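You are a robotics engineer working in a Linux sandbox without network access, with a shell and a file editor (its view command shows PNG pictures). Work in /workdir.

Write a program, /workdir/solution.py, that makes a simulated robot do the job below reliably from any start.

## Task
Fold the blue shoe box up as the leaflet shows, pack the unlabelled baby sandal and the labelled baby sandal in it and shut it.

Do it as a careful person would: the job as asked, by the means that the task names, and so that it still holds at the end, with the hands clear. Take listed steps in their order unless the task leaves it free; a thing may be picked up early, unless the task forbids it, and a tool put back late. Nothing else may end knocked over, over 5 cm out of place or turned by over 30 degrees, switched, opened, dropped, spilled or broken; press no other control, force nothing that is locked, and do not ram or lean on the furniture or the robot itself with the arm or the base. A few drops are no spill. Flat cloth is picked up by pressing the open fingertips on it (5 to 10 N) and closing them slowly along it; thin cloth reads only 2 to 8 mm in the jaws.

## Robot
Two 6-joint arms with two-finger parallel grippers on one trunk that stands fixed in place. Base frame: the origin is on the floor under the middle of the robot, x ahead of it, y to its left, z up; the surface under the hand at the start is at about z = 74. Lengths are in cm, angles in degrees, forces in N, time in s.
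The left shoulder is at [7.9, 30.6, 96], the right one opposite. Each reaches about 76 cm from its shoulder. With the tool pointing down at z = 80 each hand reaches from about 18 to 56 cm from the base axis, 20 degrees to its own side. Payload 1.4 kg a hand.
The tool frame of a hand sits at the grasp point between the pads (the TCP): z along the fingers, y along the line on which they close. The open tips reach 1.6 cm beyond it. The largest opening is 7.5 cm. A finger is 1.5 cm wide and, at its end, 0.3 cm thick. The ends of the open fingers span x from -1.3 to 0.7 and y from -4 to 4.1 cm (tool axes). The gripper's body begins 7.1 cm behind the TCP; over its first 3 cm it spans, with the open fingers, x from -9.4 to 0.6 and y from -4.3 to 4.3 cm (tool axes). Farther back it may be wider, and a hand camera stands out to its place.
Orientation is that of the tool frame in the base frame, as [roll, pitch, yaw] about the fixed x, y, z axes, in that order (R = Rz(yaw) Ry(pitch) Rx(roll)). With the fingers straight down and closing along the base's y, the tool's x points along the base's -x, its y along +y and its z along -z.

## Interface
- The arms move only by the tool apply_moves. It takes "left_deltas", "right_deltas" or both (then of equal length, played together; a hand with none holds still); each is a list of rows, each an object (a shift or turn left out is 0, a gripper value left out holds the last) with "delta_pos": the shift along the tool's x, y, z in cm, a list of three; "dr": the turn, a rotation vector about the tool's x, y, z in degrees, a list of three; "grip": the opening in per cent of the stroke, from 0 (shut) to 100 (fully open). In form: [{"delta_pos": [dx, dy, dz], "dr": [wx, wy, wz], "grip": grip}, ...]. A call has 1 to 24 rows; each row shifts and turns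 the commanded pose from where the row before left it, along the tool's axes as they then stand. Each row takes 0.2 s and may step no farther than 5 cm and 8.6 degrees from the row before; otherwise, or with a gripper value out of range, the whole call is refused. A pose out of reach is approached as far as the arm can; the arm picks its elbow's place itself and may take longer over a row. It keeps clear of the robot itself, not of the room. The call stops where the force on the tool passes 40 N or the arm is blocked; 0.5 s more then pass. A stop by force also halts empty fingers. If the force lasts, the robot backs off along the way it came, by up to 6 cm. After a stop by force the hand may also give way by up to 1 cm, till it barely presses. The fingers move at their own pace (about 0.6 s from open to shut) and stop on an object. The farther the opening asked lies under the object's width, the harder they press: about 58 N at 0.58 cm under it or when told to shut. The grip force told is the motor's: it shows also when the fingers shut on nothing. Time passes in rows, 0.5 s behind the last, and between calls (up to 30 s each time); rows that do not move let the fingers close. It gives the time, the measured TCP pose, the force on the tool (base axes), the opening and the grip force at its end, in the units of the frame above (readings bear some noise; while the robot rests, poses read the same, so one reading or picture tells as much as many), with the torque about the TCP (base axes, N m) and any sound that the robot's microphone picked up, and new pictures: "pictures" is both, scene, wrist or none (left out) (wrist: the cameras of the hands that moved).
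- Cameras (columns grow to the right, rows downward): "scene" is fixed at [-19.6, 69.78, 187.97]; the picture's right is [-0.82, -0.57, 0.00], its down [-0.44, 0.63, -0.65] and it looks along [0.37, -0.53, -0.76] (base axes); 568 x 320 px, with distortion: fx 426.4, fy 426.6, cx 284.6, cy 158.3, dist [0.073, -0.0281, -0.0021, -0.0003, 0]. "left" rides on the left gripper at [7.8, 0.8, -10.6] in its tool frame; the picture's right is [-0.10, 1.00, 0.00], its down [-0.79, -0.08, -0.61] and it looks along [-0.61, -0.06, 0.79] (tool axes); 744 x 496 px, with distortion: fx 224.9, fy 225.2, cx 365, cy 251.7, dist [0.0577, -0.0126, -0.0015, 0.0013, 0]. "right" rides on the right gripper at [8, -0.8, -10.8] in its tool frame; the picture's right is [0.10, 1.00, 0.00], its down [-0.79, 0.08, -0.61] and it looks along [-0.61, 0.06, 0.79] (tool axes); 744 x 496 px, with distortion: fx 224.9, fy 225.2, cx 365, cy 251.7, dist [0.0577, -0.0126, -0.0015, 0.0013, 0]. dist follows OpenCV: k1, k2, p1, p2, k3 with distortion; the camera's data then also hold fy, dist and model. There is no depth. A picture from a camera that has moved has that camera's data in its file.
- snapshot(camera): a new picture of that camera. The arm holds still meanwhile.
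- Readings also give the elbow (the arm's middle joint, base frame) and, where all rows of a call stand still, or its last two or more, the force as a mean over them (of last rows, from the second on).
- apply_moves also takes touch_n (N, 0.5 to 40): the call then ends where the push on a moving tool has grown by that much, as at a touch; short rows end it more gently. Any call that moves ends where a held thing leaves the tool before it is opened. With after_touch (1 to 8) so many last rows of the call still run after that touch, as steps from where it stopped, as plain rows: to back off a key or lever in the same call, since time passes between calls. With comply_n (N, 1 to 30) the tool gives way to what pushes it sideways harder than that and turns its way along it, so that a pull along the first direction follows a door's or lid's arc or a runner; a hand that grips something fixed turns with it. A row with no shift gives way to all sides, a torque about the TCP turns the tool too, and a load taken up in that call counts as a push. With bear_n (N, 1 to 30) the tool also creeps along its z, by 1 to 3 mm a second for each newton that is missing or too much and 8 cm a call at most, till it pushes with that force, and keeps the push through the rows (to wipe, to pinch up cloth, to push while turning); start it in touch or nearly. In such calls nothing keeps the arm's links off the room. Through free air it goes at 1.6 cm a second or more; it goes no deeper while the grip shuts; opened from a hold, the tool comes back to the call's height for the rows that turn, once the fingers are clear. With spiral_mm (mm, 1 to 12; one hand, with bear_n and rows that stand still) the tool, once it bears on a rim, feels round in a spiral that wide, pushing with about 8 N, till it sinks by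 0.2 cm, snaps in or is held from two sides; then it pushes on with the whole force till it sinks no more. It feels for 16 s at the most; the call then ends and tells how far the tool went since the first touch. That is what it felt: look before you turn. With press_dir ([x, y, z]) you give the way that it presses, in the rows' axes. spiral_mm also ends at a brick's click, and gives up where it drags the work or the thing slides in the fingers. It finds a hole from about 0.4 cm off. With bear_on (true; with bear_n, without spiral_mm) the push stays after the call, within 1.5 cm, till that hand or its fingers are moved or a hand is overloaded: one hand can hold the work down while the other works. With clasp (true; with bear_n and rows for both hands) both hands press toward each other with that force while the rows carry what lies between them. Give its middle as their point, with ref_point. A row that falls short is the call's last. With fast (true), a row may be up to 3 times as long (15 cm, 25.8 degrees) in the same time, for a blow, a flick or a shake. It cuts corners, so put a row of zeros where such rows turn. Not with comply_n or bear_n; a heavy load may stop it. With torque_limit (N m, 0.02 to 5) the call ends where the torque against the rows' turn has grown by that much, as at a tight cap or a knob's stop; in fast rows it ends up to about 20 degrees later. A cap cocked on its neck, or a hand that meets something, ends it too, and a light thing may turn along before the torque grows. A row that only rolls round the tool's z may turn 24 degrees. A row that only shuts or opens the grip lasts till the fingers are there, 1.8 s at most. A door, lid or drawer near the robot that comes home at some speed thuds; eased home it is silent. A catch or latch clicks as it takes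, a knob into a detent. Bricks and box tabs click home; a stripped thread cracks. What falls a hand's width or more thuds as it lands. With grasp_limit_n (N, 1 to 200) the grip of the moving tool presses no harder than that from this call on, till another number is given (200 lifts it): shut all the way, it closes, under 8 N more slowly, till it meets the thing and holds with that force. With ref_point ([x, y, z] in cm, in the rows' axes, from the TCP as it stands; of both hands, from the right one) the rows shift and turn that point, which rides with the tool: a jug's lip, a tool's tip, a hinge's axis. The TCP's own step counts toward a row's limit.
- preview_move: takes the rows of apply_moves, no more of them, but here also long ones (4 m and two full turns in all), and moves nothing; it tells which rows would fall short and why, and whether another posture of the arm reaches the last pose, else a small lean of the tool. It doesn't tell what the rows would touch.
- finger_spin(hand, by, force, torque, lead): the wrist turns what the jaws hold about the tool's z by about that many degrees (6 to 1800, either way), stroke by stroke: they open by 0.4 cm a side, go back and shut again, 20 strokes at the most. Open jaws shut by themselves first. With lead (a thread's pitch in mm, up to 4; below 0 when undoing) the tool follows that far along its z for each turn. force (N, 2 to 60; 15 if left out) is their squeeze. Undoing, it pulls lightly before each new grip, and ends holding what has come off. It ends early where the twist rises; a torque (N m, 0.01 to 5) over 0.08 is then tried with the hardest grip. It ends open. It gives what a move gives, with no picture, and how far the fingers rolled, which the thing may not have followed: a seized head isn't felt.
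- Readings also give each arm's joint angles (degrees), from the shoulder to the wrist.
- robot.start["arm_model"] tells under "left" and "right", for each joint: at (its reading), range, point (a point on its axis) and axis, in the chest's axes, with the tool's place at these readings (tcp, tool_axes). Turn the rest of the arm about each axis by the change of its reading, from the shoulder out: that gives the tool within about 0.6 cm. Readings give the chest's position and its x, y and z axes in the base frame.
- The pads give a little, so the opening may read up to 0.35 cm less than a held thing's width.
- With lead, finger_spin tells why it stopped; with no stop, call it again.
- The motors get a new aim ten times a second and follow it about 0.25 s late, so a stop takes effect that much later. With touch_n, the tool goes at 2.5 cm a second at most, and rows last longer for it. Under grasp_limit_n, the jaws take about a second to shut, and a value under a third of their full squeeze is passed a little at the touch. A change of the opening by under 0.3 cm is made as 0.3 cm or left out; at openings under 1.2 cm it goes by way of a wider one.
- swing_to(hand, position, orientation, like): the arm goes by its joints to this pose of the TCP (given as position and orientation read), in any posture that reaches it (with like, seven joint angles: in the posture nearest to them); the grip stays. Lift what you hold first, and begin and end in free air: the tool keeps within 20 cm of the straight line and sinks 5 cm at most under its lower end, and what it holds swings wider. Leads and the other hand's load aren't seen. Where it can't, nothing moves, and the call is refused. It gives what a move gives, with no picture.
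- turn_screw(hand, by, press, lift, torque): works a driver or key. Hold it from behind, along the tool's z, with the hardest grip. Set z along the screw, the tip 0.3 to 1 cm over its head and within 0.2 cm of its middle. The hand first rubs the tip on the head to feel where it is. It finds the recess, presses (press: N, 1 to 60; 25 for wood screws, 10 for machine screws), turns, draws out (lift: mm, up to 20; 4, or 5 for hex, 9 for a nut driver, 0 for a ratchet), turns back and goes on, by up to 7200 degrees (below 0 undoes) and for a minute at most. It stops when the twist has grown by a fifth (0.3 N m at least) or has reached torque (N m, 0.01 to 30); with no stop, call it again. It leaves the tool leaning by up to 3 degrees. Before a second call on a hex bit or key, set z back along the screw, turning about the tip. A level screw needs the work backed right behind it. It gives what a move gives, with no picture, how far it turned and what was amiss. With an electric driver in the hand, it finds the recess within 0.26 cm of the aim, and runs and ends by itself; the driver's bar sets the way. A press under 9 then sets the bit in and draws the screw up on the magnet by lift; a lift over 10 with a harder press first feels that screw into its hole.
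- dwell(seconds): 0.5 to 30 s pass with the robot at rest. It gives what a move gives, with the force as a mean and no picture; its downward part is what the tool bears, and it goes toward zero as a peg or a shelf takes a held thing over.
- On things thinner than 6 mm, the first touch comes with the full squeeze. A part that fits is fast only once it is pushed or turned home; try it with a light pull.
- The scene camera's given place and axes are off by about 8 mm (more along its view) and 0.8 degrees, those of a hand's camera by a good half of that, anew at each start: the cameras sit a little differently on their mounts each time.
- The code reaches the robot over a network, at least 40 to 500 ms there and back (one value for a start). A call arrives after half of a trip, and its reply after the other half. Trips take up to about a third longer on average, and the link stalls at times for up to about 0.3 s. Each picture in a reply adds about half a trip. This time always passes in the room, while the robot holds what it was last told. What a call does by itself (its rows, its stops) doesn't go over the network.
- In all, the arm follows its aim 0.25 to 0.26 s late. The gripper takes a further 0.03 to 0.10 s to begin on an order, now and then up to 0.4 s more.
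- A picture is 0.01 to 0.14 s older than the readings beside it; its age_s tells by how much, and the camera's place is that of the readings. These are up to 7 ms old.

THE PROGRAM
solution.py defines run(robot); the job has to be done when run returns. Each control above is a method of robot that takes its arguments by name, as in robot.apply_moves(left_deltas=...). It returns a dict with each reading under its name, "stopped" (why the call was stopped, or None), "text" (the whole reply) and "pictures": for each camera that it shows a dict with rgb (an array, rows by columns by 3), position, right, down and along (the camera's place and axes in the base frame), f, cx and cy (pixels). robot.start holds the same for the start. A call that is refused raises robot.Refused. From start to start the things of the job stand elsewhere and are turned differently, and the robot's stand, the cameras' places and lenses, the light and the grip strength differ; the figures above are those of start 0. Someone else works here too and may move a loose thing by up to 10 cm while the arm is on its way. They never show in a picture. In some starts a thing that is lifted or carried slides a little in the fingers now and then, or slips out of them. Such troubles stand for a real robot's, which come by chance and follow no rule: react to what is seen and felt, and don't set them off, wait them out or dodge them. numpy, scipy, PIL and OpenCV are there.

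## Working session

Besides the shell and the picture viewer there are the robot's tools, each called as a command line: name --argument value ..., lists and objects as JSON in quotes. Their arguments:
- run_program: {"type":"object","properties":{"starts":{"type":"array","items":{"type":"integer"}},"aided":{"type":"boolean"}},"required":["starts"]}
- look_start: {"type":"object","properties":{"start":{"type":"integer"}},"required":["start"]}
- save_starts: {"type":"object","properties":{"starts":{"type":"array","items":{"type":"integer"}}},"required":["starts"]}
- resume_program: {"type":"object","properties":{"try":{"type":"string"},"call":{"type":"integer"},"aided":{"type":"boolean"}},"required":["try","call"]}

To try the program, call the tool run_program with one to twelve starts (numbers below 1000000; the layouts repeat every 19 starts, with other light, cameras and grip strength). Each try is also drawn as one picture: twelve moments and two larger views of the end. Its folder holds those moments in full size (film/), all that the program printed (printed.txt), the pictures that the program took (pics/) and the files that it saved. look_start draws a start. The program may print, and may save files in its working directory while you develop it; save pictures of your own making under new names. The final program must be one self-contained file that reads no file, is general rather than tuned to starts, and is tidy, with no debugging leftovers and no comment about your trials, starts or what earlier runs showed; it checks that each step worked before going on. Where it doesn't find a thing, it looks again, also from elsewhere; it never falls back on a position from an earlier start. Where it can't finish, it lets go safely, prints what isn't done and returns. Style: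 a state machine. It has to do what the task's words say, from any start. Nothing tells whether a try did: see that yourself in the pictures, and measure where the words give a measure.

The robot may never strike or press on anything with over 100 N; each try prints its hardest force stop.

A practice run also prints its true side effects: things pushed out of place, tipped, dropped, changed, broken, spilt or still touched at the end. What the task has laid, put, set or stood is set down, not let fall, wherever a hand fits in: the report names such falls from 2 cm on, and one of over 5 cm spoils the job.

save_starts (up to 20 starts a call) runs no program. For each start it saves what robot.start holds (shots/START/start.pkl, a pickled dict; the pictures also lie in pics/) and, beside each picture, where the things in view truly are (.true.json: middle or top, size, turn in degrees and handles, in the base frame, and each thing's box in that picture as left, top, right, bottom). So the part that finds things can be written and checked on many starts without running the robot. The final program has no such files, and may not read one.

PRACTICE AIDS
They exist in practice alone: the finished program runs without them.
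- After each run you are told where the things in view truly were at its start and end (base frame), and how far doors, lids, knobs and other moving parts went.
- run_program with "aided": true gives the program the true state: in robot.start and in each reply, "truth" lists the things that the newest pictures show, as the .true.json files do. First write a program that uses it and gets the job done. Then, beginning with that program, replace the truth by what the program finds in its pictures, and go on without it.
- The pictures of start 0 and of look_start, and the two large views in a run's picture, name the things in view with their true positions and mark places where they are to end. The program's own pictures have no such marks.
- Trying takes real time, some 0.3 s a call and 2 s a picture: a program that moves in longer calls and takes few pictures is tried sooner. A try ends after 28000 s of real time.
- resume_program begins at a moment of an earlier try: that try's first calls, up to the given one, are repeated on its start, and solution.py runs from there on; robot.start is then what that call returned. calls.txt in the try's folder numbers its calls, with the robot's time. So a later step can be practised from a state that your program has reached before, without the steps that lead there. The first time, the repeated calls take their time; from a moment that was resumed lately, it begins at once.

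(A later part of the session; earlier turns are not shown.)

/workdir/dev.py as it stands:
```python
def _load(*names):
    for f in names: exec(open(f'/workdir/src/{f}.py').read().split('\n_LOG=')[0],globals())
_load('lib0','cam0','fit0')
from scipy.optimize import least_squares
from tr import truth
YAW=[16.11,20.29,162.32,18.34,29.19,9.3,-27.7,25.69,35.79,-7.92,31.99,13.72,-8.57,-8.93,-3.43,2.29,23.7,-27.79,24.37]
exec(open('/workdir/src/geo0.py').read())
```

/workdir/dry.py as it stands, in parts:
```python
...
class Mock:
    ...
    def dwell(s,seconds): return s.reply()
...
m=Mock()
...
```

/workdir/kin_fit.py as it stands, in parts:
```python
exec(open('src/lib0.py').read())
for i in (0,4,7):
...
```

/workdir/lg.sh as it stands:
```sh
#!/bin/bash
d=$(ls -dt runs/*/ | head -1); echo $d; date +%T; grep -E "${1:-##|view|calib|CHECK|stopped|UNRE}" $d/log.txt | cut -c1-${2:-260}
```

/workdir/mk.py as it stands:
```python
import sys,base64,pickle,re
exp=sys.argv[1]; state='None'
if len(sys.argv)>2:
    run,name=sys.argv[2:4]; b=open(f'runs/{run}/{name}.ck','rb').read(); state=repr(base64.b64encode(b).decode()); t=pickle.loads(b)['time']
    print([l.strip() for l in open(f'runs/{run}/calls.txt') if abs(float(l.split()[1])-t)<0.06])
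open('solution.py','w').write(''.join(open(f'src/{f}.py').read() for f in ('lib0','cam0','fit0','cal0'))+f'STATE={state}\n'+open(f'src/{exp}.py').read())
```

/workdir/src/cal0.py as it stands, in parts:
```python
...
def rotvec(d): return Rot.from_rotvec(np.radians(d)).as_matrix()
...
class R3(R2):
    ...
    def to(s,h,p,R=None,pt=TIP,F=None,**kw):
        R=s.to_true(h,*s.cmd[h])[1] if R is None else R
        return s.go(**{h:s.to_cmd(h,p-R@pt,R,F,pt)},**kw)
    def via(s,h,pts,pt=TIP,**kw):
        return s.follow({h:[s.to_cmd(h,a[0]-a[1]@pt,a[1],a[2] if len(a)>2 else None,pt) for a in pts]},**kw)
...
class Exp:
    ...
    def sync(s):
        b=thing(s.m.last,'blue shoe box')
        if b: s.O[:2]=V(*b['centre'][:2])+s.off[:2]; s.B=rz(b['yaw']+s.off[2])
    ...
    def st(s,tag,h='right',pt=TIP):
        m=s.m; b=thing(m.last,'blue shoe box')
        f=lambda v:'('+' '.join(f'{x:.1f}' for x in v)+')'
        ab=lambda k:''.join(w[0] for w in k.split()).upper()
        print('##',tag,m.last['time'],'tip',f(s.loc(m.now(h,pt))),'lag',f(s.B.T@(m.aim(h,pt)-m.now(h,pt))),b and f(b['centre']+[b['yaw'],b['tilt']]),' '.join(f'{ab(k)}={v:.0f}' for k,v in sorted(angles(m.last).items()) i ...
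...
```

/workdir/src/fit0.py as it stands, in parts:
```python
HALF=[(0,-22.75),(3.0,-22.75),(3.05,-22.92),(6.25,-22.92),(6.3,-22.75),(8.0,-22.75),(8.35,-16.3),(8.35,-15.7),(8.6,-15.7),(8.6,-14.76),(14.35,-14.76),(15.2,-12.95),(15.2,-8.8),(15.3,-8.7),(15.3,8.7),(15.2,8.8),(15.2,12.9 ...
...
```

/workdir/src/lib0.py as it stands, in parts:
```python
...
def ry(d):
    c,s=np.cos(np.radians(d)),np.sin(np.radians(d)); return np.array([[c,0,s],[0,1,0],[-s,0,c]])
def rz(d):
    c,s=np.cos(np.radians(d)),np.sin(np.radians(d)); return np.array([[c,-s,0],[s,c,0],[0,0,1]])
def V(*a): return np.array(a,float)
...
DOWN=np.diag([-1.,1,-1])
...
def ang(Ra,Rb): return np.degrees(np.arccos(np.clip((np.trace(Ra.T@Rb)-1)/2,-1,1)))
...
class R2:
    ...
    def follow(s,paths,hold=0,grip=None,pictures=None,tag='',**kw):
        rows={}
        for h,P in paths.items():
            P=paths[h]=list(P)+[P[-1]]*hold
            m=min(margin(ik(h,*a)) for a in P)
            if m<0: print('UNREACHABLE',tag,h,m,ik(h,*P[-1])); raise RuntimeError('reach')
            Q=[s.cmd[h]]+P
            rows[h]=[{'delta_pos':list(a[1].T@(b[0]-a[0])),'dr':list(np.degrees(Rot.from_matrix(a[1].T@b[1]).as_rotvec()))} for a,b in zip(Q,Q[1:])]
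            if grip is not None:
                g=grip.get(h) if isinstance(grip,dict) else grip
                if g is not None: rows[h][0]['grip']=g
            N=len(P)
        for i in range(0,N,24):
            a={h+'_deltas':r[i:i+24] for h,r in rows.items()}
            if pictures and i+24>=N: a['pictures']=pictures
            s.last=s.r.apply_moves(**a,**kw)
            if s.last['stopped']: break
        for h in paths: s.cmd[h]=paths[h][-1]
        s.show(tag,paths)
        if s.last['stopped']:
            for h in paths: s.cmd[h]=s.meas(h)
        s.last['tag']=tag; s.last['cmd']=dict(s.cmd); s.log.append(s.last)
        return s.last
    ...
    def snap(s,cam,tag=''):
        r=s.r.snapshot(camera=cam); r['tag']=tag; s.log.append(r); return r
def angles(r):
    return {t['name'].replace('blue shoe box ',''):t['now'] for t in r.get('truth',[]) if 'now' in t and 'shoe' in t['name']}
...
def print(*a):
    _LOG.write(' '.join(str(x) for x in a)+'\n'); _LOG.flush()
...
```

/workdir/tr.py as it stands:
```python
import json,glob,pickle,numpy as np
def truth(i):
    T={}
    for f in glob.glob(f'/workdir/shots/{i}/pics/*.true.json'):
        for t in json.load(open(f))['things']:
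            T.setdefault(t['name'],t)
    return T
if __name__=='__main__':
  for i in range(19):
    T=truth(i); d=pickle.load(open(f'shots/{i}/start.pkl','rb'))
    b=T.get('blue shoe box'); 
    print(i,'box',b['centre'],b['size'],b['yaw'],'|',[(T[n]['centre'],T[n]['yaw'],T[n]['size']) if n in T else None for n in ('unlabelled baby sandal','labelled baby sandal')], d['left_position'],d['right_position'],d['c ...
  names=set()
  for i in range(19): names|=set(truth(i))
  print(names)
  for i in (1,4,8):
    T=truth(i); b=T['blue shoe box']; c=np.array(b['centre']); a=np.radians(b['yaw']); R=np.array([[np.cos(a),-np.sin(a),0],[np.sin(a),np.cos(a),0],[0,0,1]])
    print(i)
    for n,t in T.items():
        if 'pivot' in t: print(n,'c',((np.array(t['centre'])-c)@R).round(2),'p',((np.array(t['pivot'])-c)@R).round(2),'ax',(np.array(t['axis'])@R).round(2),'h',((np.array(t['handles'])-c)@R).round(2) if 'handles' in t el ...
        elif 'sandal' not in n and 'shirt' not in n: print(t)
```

```bash
cd /workdir; cat > src/e5.py <<'EOF'
def main(robot,m,e):
    W=e.W; st=e.st; Z=V(0,0,1); key='right side'; L=6.7
    R=e.B@ry(-9)@DOWN; pt=V(.5,0,1.6); A=lambda: angles(m.last).get(key,0)
    for k in range(4):
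        H=W(8.62,-6,0); n=e.B@V(1,0,0); ax=np.cross(n,Z); d=lambda a: rotvec(ax*a)@n
        m.to('right',H+n*(L+1.1)+3*Z,R,pt=pt,joint=True,grip=0)
        m.to('right',H+n*(L+1.1),R,pt=pt,F=-2*Z,hold=1,step=1.5)
        m.to('right',H+n*L,R,pt=pt,F=-1*Z-n*8,hold=2,step=1.2)
        m.via('right',[(H+d(a)*L,R,-n*8) for a in (2,5,10,16)],pt=pt); st('16',pt=pt)
        if A()>5: m.via('right',[(H+d(a)*L,R,-d(a*.6)*(8-a/20)) for a in (22,28,34,40,45)],pt=pt); st('45',pt=pt)
        if A()>30: break
        e.sync()
    m.via('right',[(H+d(a)*(L+r),R) for a,r in ((42,-1),(40,0),(35,1.5),(20,2),(8,1.5))],pt=pt); st('off',pt=pt); e.sync(); H=W(8.62,-6,0)
    cur=lambda a: H+d(a)*5+d(a-90)*.2
    for top in (70,90,110,130,150,170):
        lo=max(A()-15,8)
        m.via('right',[(cur(a),R,d(a+90)*2) for a in np.arange(lo,top+1,5)],pt=pt,hold=1); st(f'to {top}',pt=pt)
        m.via('right',[(cur(a),R) for a in np.arange(top,top*.6-25,-8)],pt=pt); a0=A()
        o=[]
        for t in (2,10,30) if top in (110,150) else (2,):
            m.last=robot.dwell(seconds=t); o.append(A())
        print('##    back',a0,o)
    m.snap('right')
EOF
python3 mk.py e5 018_start15 hold; python3 dry.py 15 | cut -c1-150 | tail -12
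```

```text
['15 47.1 s apply_moves']
  File "<string>", line 306, in main
  File "<string>", line 251, in via
  File "<string>", line 80, in follow
  File "/workdir/dry.py", line 29, in apply_moves
    assert np.linalg.norm(d)<=5 and np.linalg.norm(w)<=8.6,(d,w)
           ^^^^^^^^^^^^^^^^^^^^^^^^^^^^^^^^^^^^^^^^^^^^^^^
AssertionError: (array([-3.92,  0.33, -3.08]), array([ -1.17, -14.79,   0.54]))

6] err [0. 0. 0.] [ 0. -0. -0.] F [0.6, 0.3, -0.8] w 0.0 q [ 15.  61.  69.  58.   1. -12.]  
 right t 28.4 cmd [ 44.64 -18.11  76.85] err [0. 0. 0.] [-0.  0.  0.] F [0.6, 0.3, -0.8] w 0.0 q [ 15.  58.  69.  60.   1. -12.]  
## 16 28.4 tip (8.2 -6.5 1.2) lag (0.0 0.0 0.0) (36.0 -11.9 74.1 2.0 0.0)  
```

```bash
cd /workdir; python3 - <<'EOF'
s=open('src/lib0.py').read()
s=s.replace("""        rows={}
        for h,P in paths.items():
            P=paths[h]""","""        rows={}
        Q={h:[s.cmd[h]]+list(P) for h,P in paths.items()}; paths={h:[] for h in Q}
        for i in range(len(next(iter(Q.values())))-1):
            n=int(max(max(np.linalg.norm(P[i][0]-P[i+1][0])/4.8,ang(P[i][1],P[i+1][1])/8.4) for P in Q.values()))+1
            for h,P in Q.items():
                w=Rot.from_matrix(P[i][1].T@P[i+1][1]).as_rotvec()
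                paths[h]+=[(P[i][0]+(P[i+1][0]-P[i][0])*(k+1)/n,P[i][1]@Rot.from_rotvec(w*(k+1)/n).as_matrix()) for k in range(n)]
        for h,P in paths.items():
            P=paths[h]""")
s=s.replace("            if s.last['stopped']: break\n","            if s.last['stopped'] or any('reach' in k for k in s.last): break\n")
s=s.replace("""        if s.last['stopped']:
""","""        if s.last['stopped'] or any('reach' in k for k in s.last):
""")
open('src/lib0.py','w').write(s)
EOF
python3 mk.py e5 018_start15 hold; python3 dry.py 15 | cut -c1-150 | tail -12
```

```text
['15 47.1 s apply_moves']
dry ok 44 calls 86 s
```

resume_program --try "018_start15" --call 15 --aided true

```text
start 15: the program ran to its end; ended at 212 s after 34 calls; force stops 0; side effects: bx box is still touched; bx box right side is still touched; picture: runs/020_start15/film.png
truly, at the start (base frame, cm): blue shoe box middle [36.0, -11.9, 74.1], turned 2.0 degrees; unlabelled baby sandal middle [31.0, 37.4, 76.6], turned -78.0 degrees; blue shoe box inside top [36.0, -11.7, 74.2], turned 2.0 degrees; labelled baby sandal middle [30.4, -47.1, 76.6], turned 114.0 degrees; folded child t-shirt middle [35.1, 60.8, 79.1], turned -90.0 degrees; blue shoe box lid flap middle [34.5, 23.9, 74.1], turned to 0.0 degrees (shut 90.0, open 0.0); folded child t-shirt middle [35.3, 61.5, 77.1], turned -89.0 degrees; folded child t-shirt middle [34.1, 60.9, 75.0], turned -91.0 degrees; tape dispenser middle [-7.0, -73.0, 99.6], turned -160.0 degrees; blue shoe box lid middle [35.0, 12.5, 74.1], turned to -0.0 degrees (shut 90.0, open 0.0); blue shoe box left lid wing middle [24.1, 12.4, 74.1], turned to -0.0 degrees (shut 90.0, open 0.0); blue shoe box inner wall middle [36.8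, -31.4, 74.1], turned to -0.0 degrees (shut 90.0, open 0.0); blue shoe box left front ear middle [24.5, -24.1, 74.1], turned to -0.0 degrees (shut 90.0, open 0.0); blue shoe box wall top middle [36.6, -27.9, 74.1], turned to -0.0 degrees (shut 90.0, open 0.0); blue shoe box right lid wing middle [45.8, 13.3, 74.1], turned to 0.0 degrees (shut 90.0, open 0.0); blue shoe box front wall middle [36.5, -24.3, 74.1], turned to -0.0 degrees (shut 90.0, open 0.0)
truly, at the end (base frame, cm): blue shoe box middle [35.5, -12.0, 74.1], turned 0.0 degrees; unlabelled baby sandal middle [31.0, 37.4, 76.6], turned -78.0 degrees; blue shoe box inside top [35.5, -11.9, 74.2], turned 0.0 degrees; labelled baby sandal middle [30.4, -47.1, 76.6], turned 114.0 degrees; blue shoe box right side middle [44.2, -11.9, 77.5], turned to 88.5 degrees (shut 90.0, open 0.0); blue shoe box right front ear middle [44.4, -23.7, 77.4], turned to -1.3 degrees (shut 90.0, open 0.0); blue shoe box left side middle [23.6, -12.1, 74.1], turned to 0.1 degrees (shut 90.0, open 0.0); blue shoe box back wall middle [35.4, 0.4, 74.1], turned to 0.1 degrees (shut 90.0, open 0.0); blue shoe box left back ear middle [23.5, -0.4, 74.1], turned to 0.1 degrees (shut 90.0, open 0.0); blue shoe box front wall middle [35.6, -24.4, 74.1], turned to 0.0 degrees (shut 90.0, open 0.0); blue shoe box right back ear middle [44.2, -0.2, 77.4], turned to -1.3 degrees (shut 90.0, open 0.0); blue shoe box wall top middle [35.7, -28.0, 74.1], turned to -0.0 degrees (shut 90.0, open 0.0); blue shoe box left front ear middle [23.7, -23.8, 74.1], turned to -0.0 degrees (shut 90.0, open 0.0); blue shoe box inner wall middle [35.7, -31.6, 74.1], turned to -0.0 degrees (shut 90.0, open 0.0); blue shoe box lid middle [35.3, 12.3, 74.1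], turned to -0.0 degrees (shut 90.0, open 0.0); blue shoe box left lid wing middle [24.5, 12.6, 74.1], turned to 0.0 degrees (shut 90.0, open 0.0)
truly, parts that move: blue shoe box lid flap turns from 90 (shut) to 0 (open) degrees: 0 at the start, 0 to 0 on the way, 0 at the end; blue shoe box lid turns from 90 (shut) to 0 (open) degrees: -0 at the start, -0 to -0 on the way, -0 at the end; blue shoe box left lid wing turns from 90 (shut) to 0 (open) degrees: -0 at the start, -0 to -0 on the way, 0 at the end; blue shoe box inner wall turns from 90 (shut) to 0 (open) degrees: -0 at the start, -0 to -0 on the way, -0 at the end; blue shoe box left front ear turns from 90 (shut) to 0 (open) degrees: -0 at the start, -0 to -0 on the way, -0 at the end; blue shoe box wall top turns from 90 (shut) to 0 (open) degrees: -0 at the start, -0 to -0 on the way, -0 at the end; blue shoe box right lid wing turns from 90 (shut) to 0 (open) degrees: 0 at the start, 0 to 0 on the way, 0 at the end; blue shoe box front wall turns from 90 (shut) to 0 (open) degrees: -0 at the start, -0 to 0.1 on the way, 0 at the end
```

```bash
cd /workdir; ./lg.sh '##|stopped|UNRE|CHECK|reach' 220 
```

```text
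runs/020_start15/
22:20:53
## 16 56.4 tip (15.0 -6.4 1.4) lag (-6.9 -0.1 -0.1) (35.8 -11.9 74.1 2.0 0.0) RS=12 
## 45 58.2 tip (9.1 -6.6 3.3) lag (-0.5 0.2 0.2) (35.7 -11.9 74.1 1.0 0.0) RS=2 
## 16 65.3 tip (15.2 -5.9 1.5) lag (-7.0 -0.6 -0.3) (35.6 -12.0 74.1 1.0 0.0) RS=16 
## 45 67.1 tip (13.7 -6.0 4.3) lag (-5.1 -0.4 -0.8) (35.6 -12.0 74.1 1.0 0.0) RS=43 
## off 69.1 tip (16.7 -6.0 1.6) lag (-0.0 0.0 -0.5) (35.6 -12.0 74.1 1.0 0.0) RS=17 
## to 70 72.7 tip (12.1 -5.9 5.0) lag (-2.9 -0.2 -0.5) (35.5 -12.0 74.1 1.0 0.0) RS=64 
##    back 33.2 [33.1]
## to 90 81.7 tip (10.2 -5.9 5.6) lag (-2.9 -0.3 -0.9) (35.5 -12.0 74.1 1.0 0.0) RS=81 
##    back 41.8 [41.7]
## to 110 91.2 tip (7.8 -6.0 5.0) lag (-2.1 -0.2 -0.5) (35.5 -12.0 74.1 0.0 0.0) RS=105 
##    back 57.2 [57.2, 57.0, 56.6]
## to 130 142.6 tip (6.1 -6.1 4.1) lag (-1.9 -0.1 -0.4) (35.5 -12.0 74.1 0.0 0.0) RS=126 
##    back 70.8 [70.7]
## to 150 153.1 tip (5.9 -5.8 2.9) lag (-2.7 -0.4 -0.8) (35.5 -12.0 74.1 0.0 0.0) RS=136 
##    back 79.9 [79.8, 79.7, 79.4]
## to 170 205.8 tip (6.7 -5.6 2.1) lag (-3.6 -0.6 -1.4) (35.5 -12.0 74.1 0.0 0.0) RBE=-2 RFE=-2 RS=137 
##    back 88.6 [88.5]
```

```bash
cd /workdir; cat > t5.py <<'EOF'
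from dev import *
from tr import truth
P=np.array(HALF); P=np.vstack([P,(P*[-1,1])[::-1]])
ims=[]
for i in range(19):
    T=truth(i); b=T['blue shoe box']; im=np.full((250,350,3),255,np.uint8); px=lambda X:np.round(np.column_stack([150-2.4*X[:,1],220-2.4*X[:,0]])).astype(np.int32)
    cv2.fillPoly(im,[px(P@rz(YAW[i])[:2,:2].T+b['centre'][:2])],(230,170,90))
    f=abs(YAW[i])>90; cv2.polylines(im,[px(P@rz(180*f)[:2,:2].T+[38,10 if f else -10])],True,(0,0,255))
    for k,t in T.items():
        if 'size' in t and 'centre' in t and 'shoe box' not in k and t['centre'][2]<92:
            Q=np.array([[1,1],[1,-1],[-1,-1],[-1,1]])*np.array(t['size'][:2])/2; cv2.polylines(im,[px(Q@rz(t['yaw'])[:2,:2].T+t['centre'][:2])],True,(0,130,0) if 'sandal' in k else (90,90,90),1)
    e=15 if i in(0,9,13,15,16,17) else 20 if i in (1,4,5,6,7,11) else 25 if i in (2,10,12,14) else 30
    cv2.line(im,*map(tuple,px(np.array([[e,45],[e,-75]])).tolist()),(0,0,0)); cv2.putText(im,str(i),(5,240),0,.7,(0,0,0),2); ims.append(im)
ims.append(ims[0]*0)
cv2.imwrite('v/a.png',np.vstack([np.hstack(ims[i:i+5]) for i in range(0,20,5)]))
EOF
python3 t5.py
```

```text
(no output)
```

View /workdir/v/a.png

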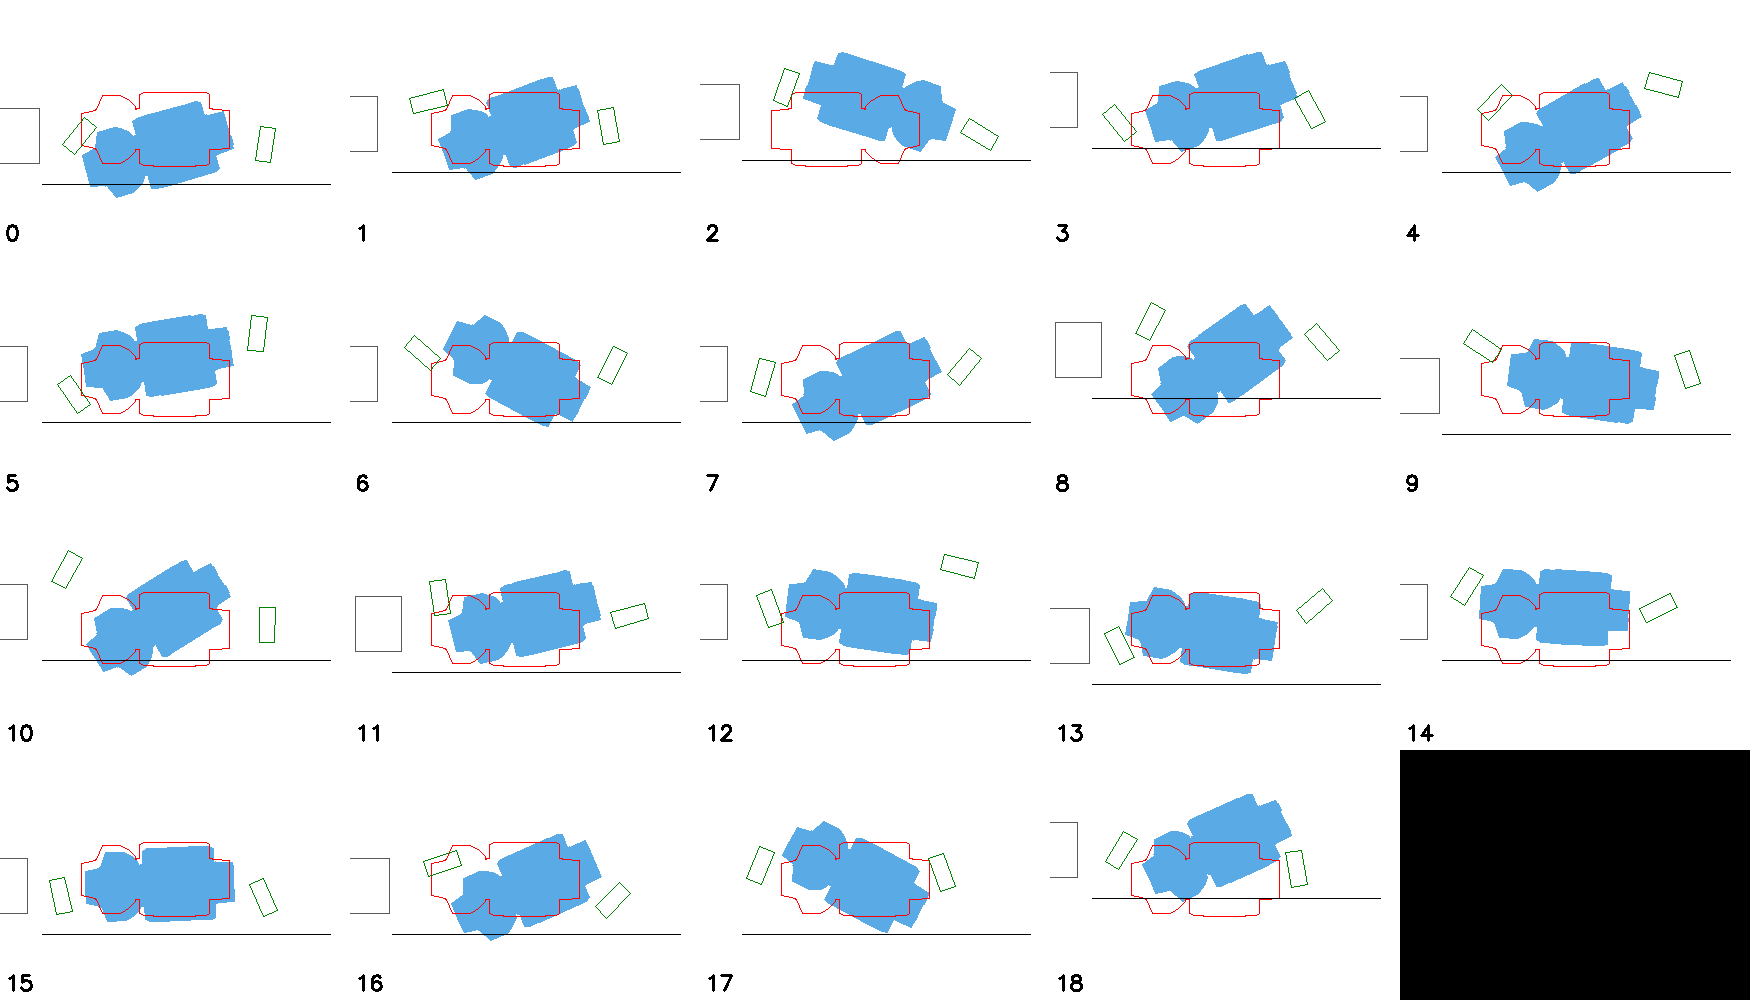

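```bash
cd /workdir; python3 - <<'EOF'
s=open('src/e5.py').read()
s=s[:s.index("    for top in (70")]+"""    def cycle(top,hold):
        m.via('right',[(cur(a),R,d(a+90)*2) for a in np.arange(max(A()-15,8),top+1,7)]+[(cur(top),R,d(top+90)*2)],pt=pt,hold=2); o=[A()]
        for t in hold: m.last=robot.dwell(seconds=t); o.append(A())
        m.via('right',[(cur(a),R) for a in np.arange(top,top*.6-25,-8)],pt=pt,hold=2); print('## cycle',top,hold,o,'rest',A())
    for top,hold in ((97,()),(97,()),(97,()),(97,(5,)),(97,(30,)),(97,(30,30)),(137,()),(137,(30,))): cycle(top,hold)
    cur=lambda a: H+d(a)*5+d(a+90)*1.8
    m.to('right',W(14,-6,9),R); m.to('right',W(5,-6,9),R)
    for low in (60,40,20,5):
        m.via('right',[(cur(a),R) for a in np.arange(100,low-1,-5)],pt=pt,hold=2); a=A()
        m.via('right',[(cur(a),R) for a in np.arange(low,101,8)],pt=pt,hold=2); print('## reverse',a,'rest',A())
"""
open('src/e5.py','w').write(s)
EOF
python3 mk.py e5 018_start15 hold; python3 dry.py 15 | cut -c1-150 | tail -12
```

```text
['15 47.1 s apply_moves']
dry ok 49 calls 117 s
```

```bash
cd /workdir && ls && ls src runs && wc -l src/* && cat src/e5.py
```

```text
cal.pkl
dev.py
dry.py
kin_fit.py
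lg.sh
mk.py
mont.py
pics
runs
shots
solution.py
src
start0
t.py
t2.py
t3.py
t4.py
t5.py
tr.py
v
runs:
002_start2
003_start4
004_start4
005_start15
006_start13
006_start15
007_start15
008_start15
009_start15
010_start15
011_start15
012_start15
013_start15
014_start15
015_start15
016_start15
017_start15
018_start15
019_start15
020_start15

src:
cal0.py
cam0.py
e1.py
e2.py
e3.py
e4.py
e5.py
fit0.py
geo0.py
lib0.py
  114 src/cal0.py
   17 src/cam0.py
   18 src/e1.py
   29 src/e2.py
   23 src/e3.py
   25 src/e4.py
   24 src/e5.py
   59 src/fit0.py
   47 src/geo0.py
  108 src/lib0.py
  464 total
def main(robot,m,e):
    W=e.W; st=e.st; Z=V(0,0,1); key='right side'; L=6.7
    R=e.B@ry(-9)@DOWN; pt=V(.5,0,1.6); A=lambda: angles(m.last).get(key,0)
    for k in range(4):
        H=W(8.62,-6,0); n=e.B@V(1,0,0); ax=np.cross(n,Z); d=lambda a: rotvec(ax*a)@n
        m.to('right',H+n*(L+1.1)+3*Z,R,pt=pt,joint=True,grip=0)
        m.to('right',H+n*(L+1.1),R,pt=pt,F=-2*Z,hold=1,step=1.5)
        m.to('right',H+n*L,R,pt=pt,F=-1*Z-n*8,hold=2,step=1.2)
        m.via('right',[(H+d(a)*L,R,-n*8) for a in (2,5,10,16)],pt=pt); st('16',pt=pt)
        if A()>5: m.via('right',[(H+d(a)*L,R,-d(a*.6)*(8-a/20)) for a in (22,28,34,40,45)],pt=pt); st('45',pt=pt)
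        if A()>30: break
        e.sync()
    m.via('right',[(H+d(a)*(L+r),R) for a,r in ((42,-1),(40,0),(35,1.5),(20,2),(8,1.5))],pt=pt); st('off',pt=pt); e.sync(); H=W(8.62,-6,0)
    cur=lambda a: H+d(a)*5+d(a-90)*.2
    def cycle(top,hold):
        m.via('right',[(cur(a),R,d(a+90)*2) for a in np.arange(max(A()-15,8),top+1,7)]+[(cur(top),R,d(top+90)*2)],pt=pt,hold=2); o=[A()]
        for t in hold: m.last=robot.dwell(seconds=t); o.append(A())
        m.via('right',[(cur(a),R) for a in np.arange(top,top*.6-25,-8)],pt=pt,hold=2); print('## cycle',top,hold,o,'rest',A())
    for top,hold in ((97,()),(97,()),(97,()),(97,(5,)),(97,(30,)),(97,(30,30)),(137,()),(137,(30,))): cycle(top,hold)
    cur=lambda a: H+d(a)*5+d(a+90)*1.8
    m.to('right',W(14,-6,9),R); m.to('right',W(5,-6,9),R)
    for low in (60,40,20,5):
        m.via('right',[(cur(a),R) for a in np.arange(100,low-1,-5)],pt=pt,hold=2); a=A()
        m.via('right',[(cur(a),R) for a in np.arange(low,101,8)],pt=pt,hold=2); print('## reverse',a,'rest',A())
```

resume_program --try "018_start15" --call 15 --aided true

```text
start 15: the program ran to its end; ended at 280 s after 42 calls; force stops 0; side effects: bx box is still touched; picture: runs/021_start15/film.png
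truly, at the start (base frame, cm): blue shoe box middle [36.0, -11.9, 74.1], turned 2.0 degrees; unlabelled baby sandal middle [31.0, 37.4, 76.6], turned -78.0 degrees; blue shoe box inside top [36.0, -11.7, 74.2], turned 2.0 degrees; labelled baby sandal middle [30.4, -47.1, 76.6], turned 114.0 degrees; folded child t-shirt middle [35.1, 60.8, 79.1], turned -90.0 degrees; blue shoe box lid flap middle [34.5, 23.9, 74.1], turned to 0.0 degrees (shut 90.0, open 0.0); folded child t-shirt middle [35.3, 61.5, 77.1], turned -89.0 degrees; folded child t-shirt middle [34.1, 60.9, 75.0], turned -91.0 degrees; tape dispenser middle [-7.0, -73.0, 99.6], turned -160.0 degrees; blue shoe box lid middle [35.0, 12.5, 74.1], turned to -0.0 degrees (shut 90.0, open 0.0); blue shoe box left lid wing middle [24.1, 12.4, 74.1], turned to -0.0 degrees (shut 90.0, open 0.0); blue shoe box inner wall middle [36.8, -31.4, 74.1], turned to -0.0 degrees (shut 90.0, open 0.0); blue shoe box left front ear middle [24.5, -24.1, 74.1], turned to -0.0 degrees (shut 90.0, open 0.0); blue shoe box wall top middle [36.6, -27.9, 74.1], turned to -0.0 degrees (shut 90.0, open 0.0); blue shoe box right lid wing middle [45.8, 13.3, 74.1], turned to 0.0 degrees (shut 90.0, open 0.0); blue shoe box front wall middle [36.5, -24.3, 74.1], turned to -0.0 degrees (shut 90.0, open 0.0)
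truly, at the end (base frame, cm): blue shoe box middle [35.6, -12.0, 74.1], turned 1.0 degrees; unlabelled baby sandal middle [31.0, 37.4, 76.6], turned -78.0 degrees; blue shoe box inside top [35.6, -11.9, 74.2], turned 1.0 degrees; labelled baby sandal middle [30.4, -47.1, 76.6], turned 114.0 degrees; blue shoe box right front ear middle [46.5, -23.6, 76.7], turned to -0.9 degrees (shut 90.0, open 0.0); blue shoe box right side middle [46.3, -11.9, 76.7], turned to 51.2 degrees (shut 90.0, open 0.0); blue shoe box left side middle [23.6, -12.2, 74.1], turned to 0.1 degrees (shut 90.0, open 0.0); blue shoe box back wall middle [35.4, 0.4, 74.1], turned to 0.1 degrees (shut 90.0, open 0.0); blue shoe box front wall middle [35.7, -24.4, 74.1], turned to -0.0 degrees (shut 90.0, open 0.0); blue shoe box left back ear middle [23.5, -0.5, 74.1], turned to 0.1 degrees (shut 90.0, open 0.0); blue shoe box wall top middle [35.8, -28.0, 74.1], turned to -0.0 degrees (shut 90.0, open 0.0); blue shoe box inner wall middle [35.8, -31.6, 74.1], turned to -0.0 degrees (shut 90.0, open 0.0); blue shoe box right back ear middle [46.2, -0.2, 76.7], turned to -0.9 degrees (shut 90.0, open 0.0); blue shoe box left front ear middle [23.8, -23.9, 74.1], turned to -0.0 degrees (shut 90.0, open 0.0); blue shoe box lid middle [35.3, 12.3, 74.1], turned to -0.0 degrees (shut 90.0, open 0.0); blue shoe box left lid wing middle [24.4, 12.6, 74.1], turned to 0.0 degrees (shut 90.0, open 0.0)
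truly, parts that move: blue shoe box lid flap turns from 90 (shut) to 0 (open) degrees: 0 at the start, 0 to 0 on the way, 0 at the end; blue shoe box lid turns from 90 (shut) to 0 (open) degrees: -0 at the start, -0 to -0 on the way, -0 at the end; blue shoe box left lid wing turns from 90 (shut) to 0 (open) degrees: -0 at the start, -0 to -0 on the way, 0 at the end; blue shoe box inner wall turns from 90 (shut) to 0 (open) degrees: -0 at the start, -0 to -0 on the way, -0 at the end; blue shoe box left front ear turns from 90 (shut) to 0 (open) degrees: -0 at the start, -0 to -0 on the way, -0 at the end; blue shoe box wall top turns from 90 (shut) to 0 (open) degrees: -0 at the start, -0 to -0 on the way, -0 at the end; blue shoe box right lid wing turns from 90 (shut) to 0 (open) degrees: 0 at the start, 0 to 0 on the way, 0 at the end; blue shoe box front wall turns from 90 (shut) to 0 (open) degrees: -0 at the start, -0 to 0.1 on the way, -0 at the end
```

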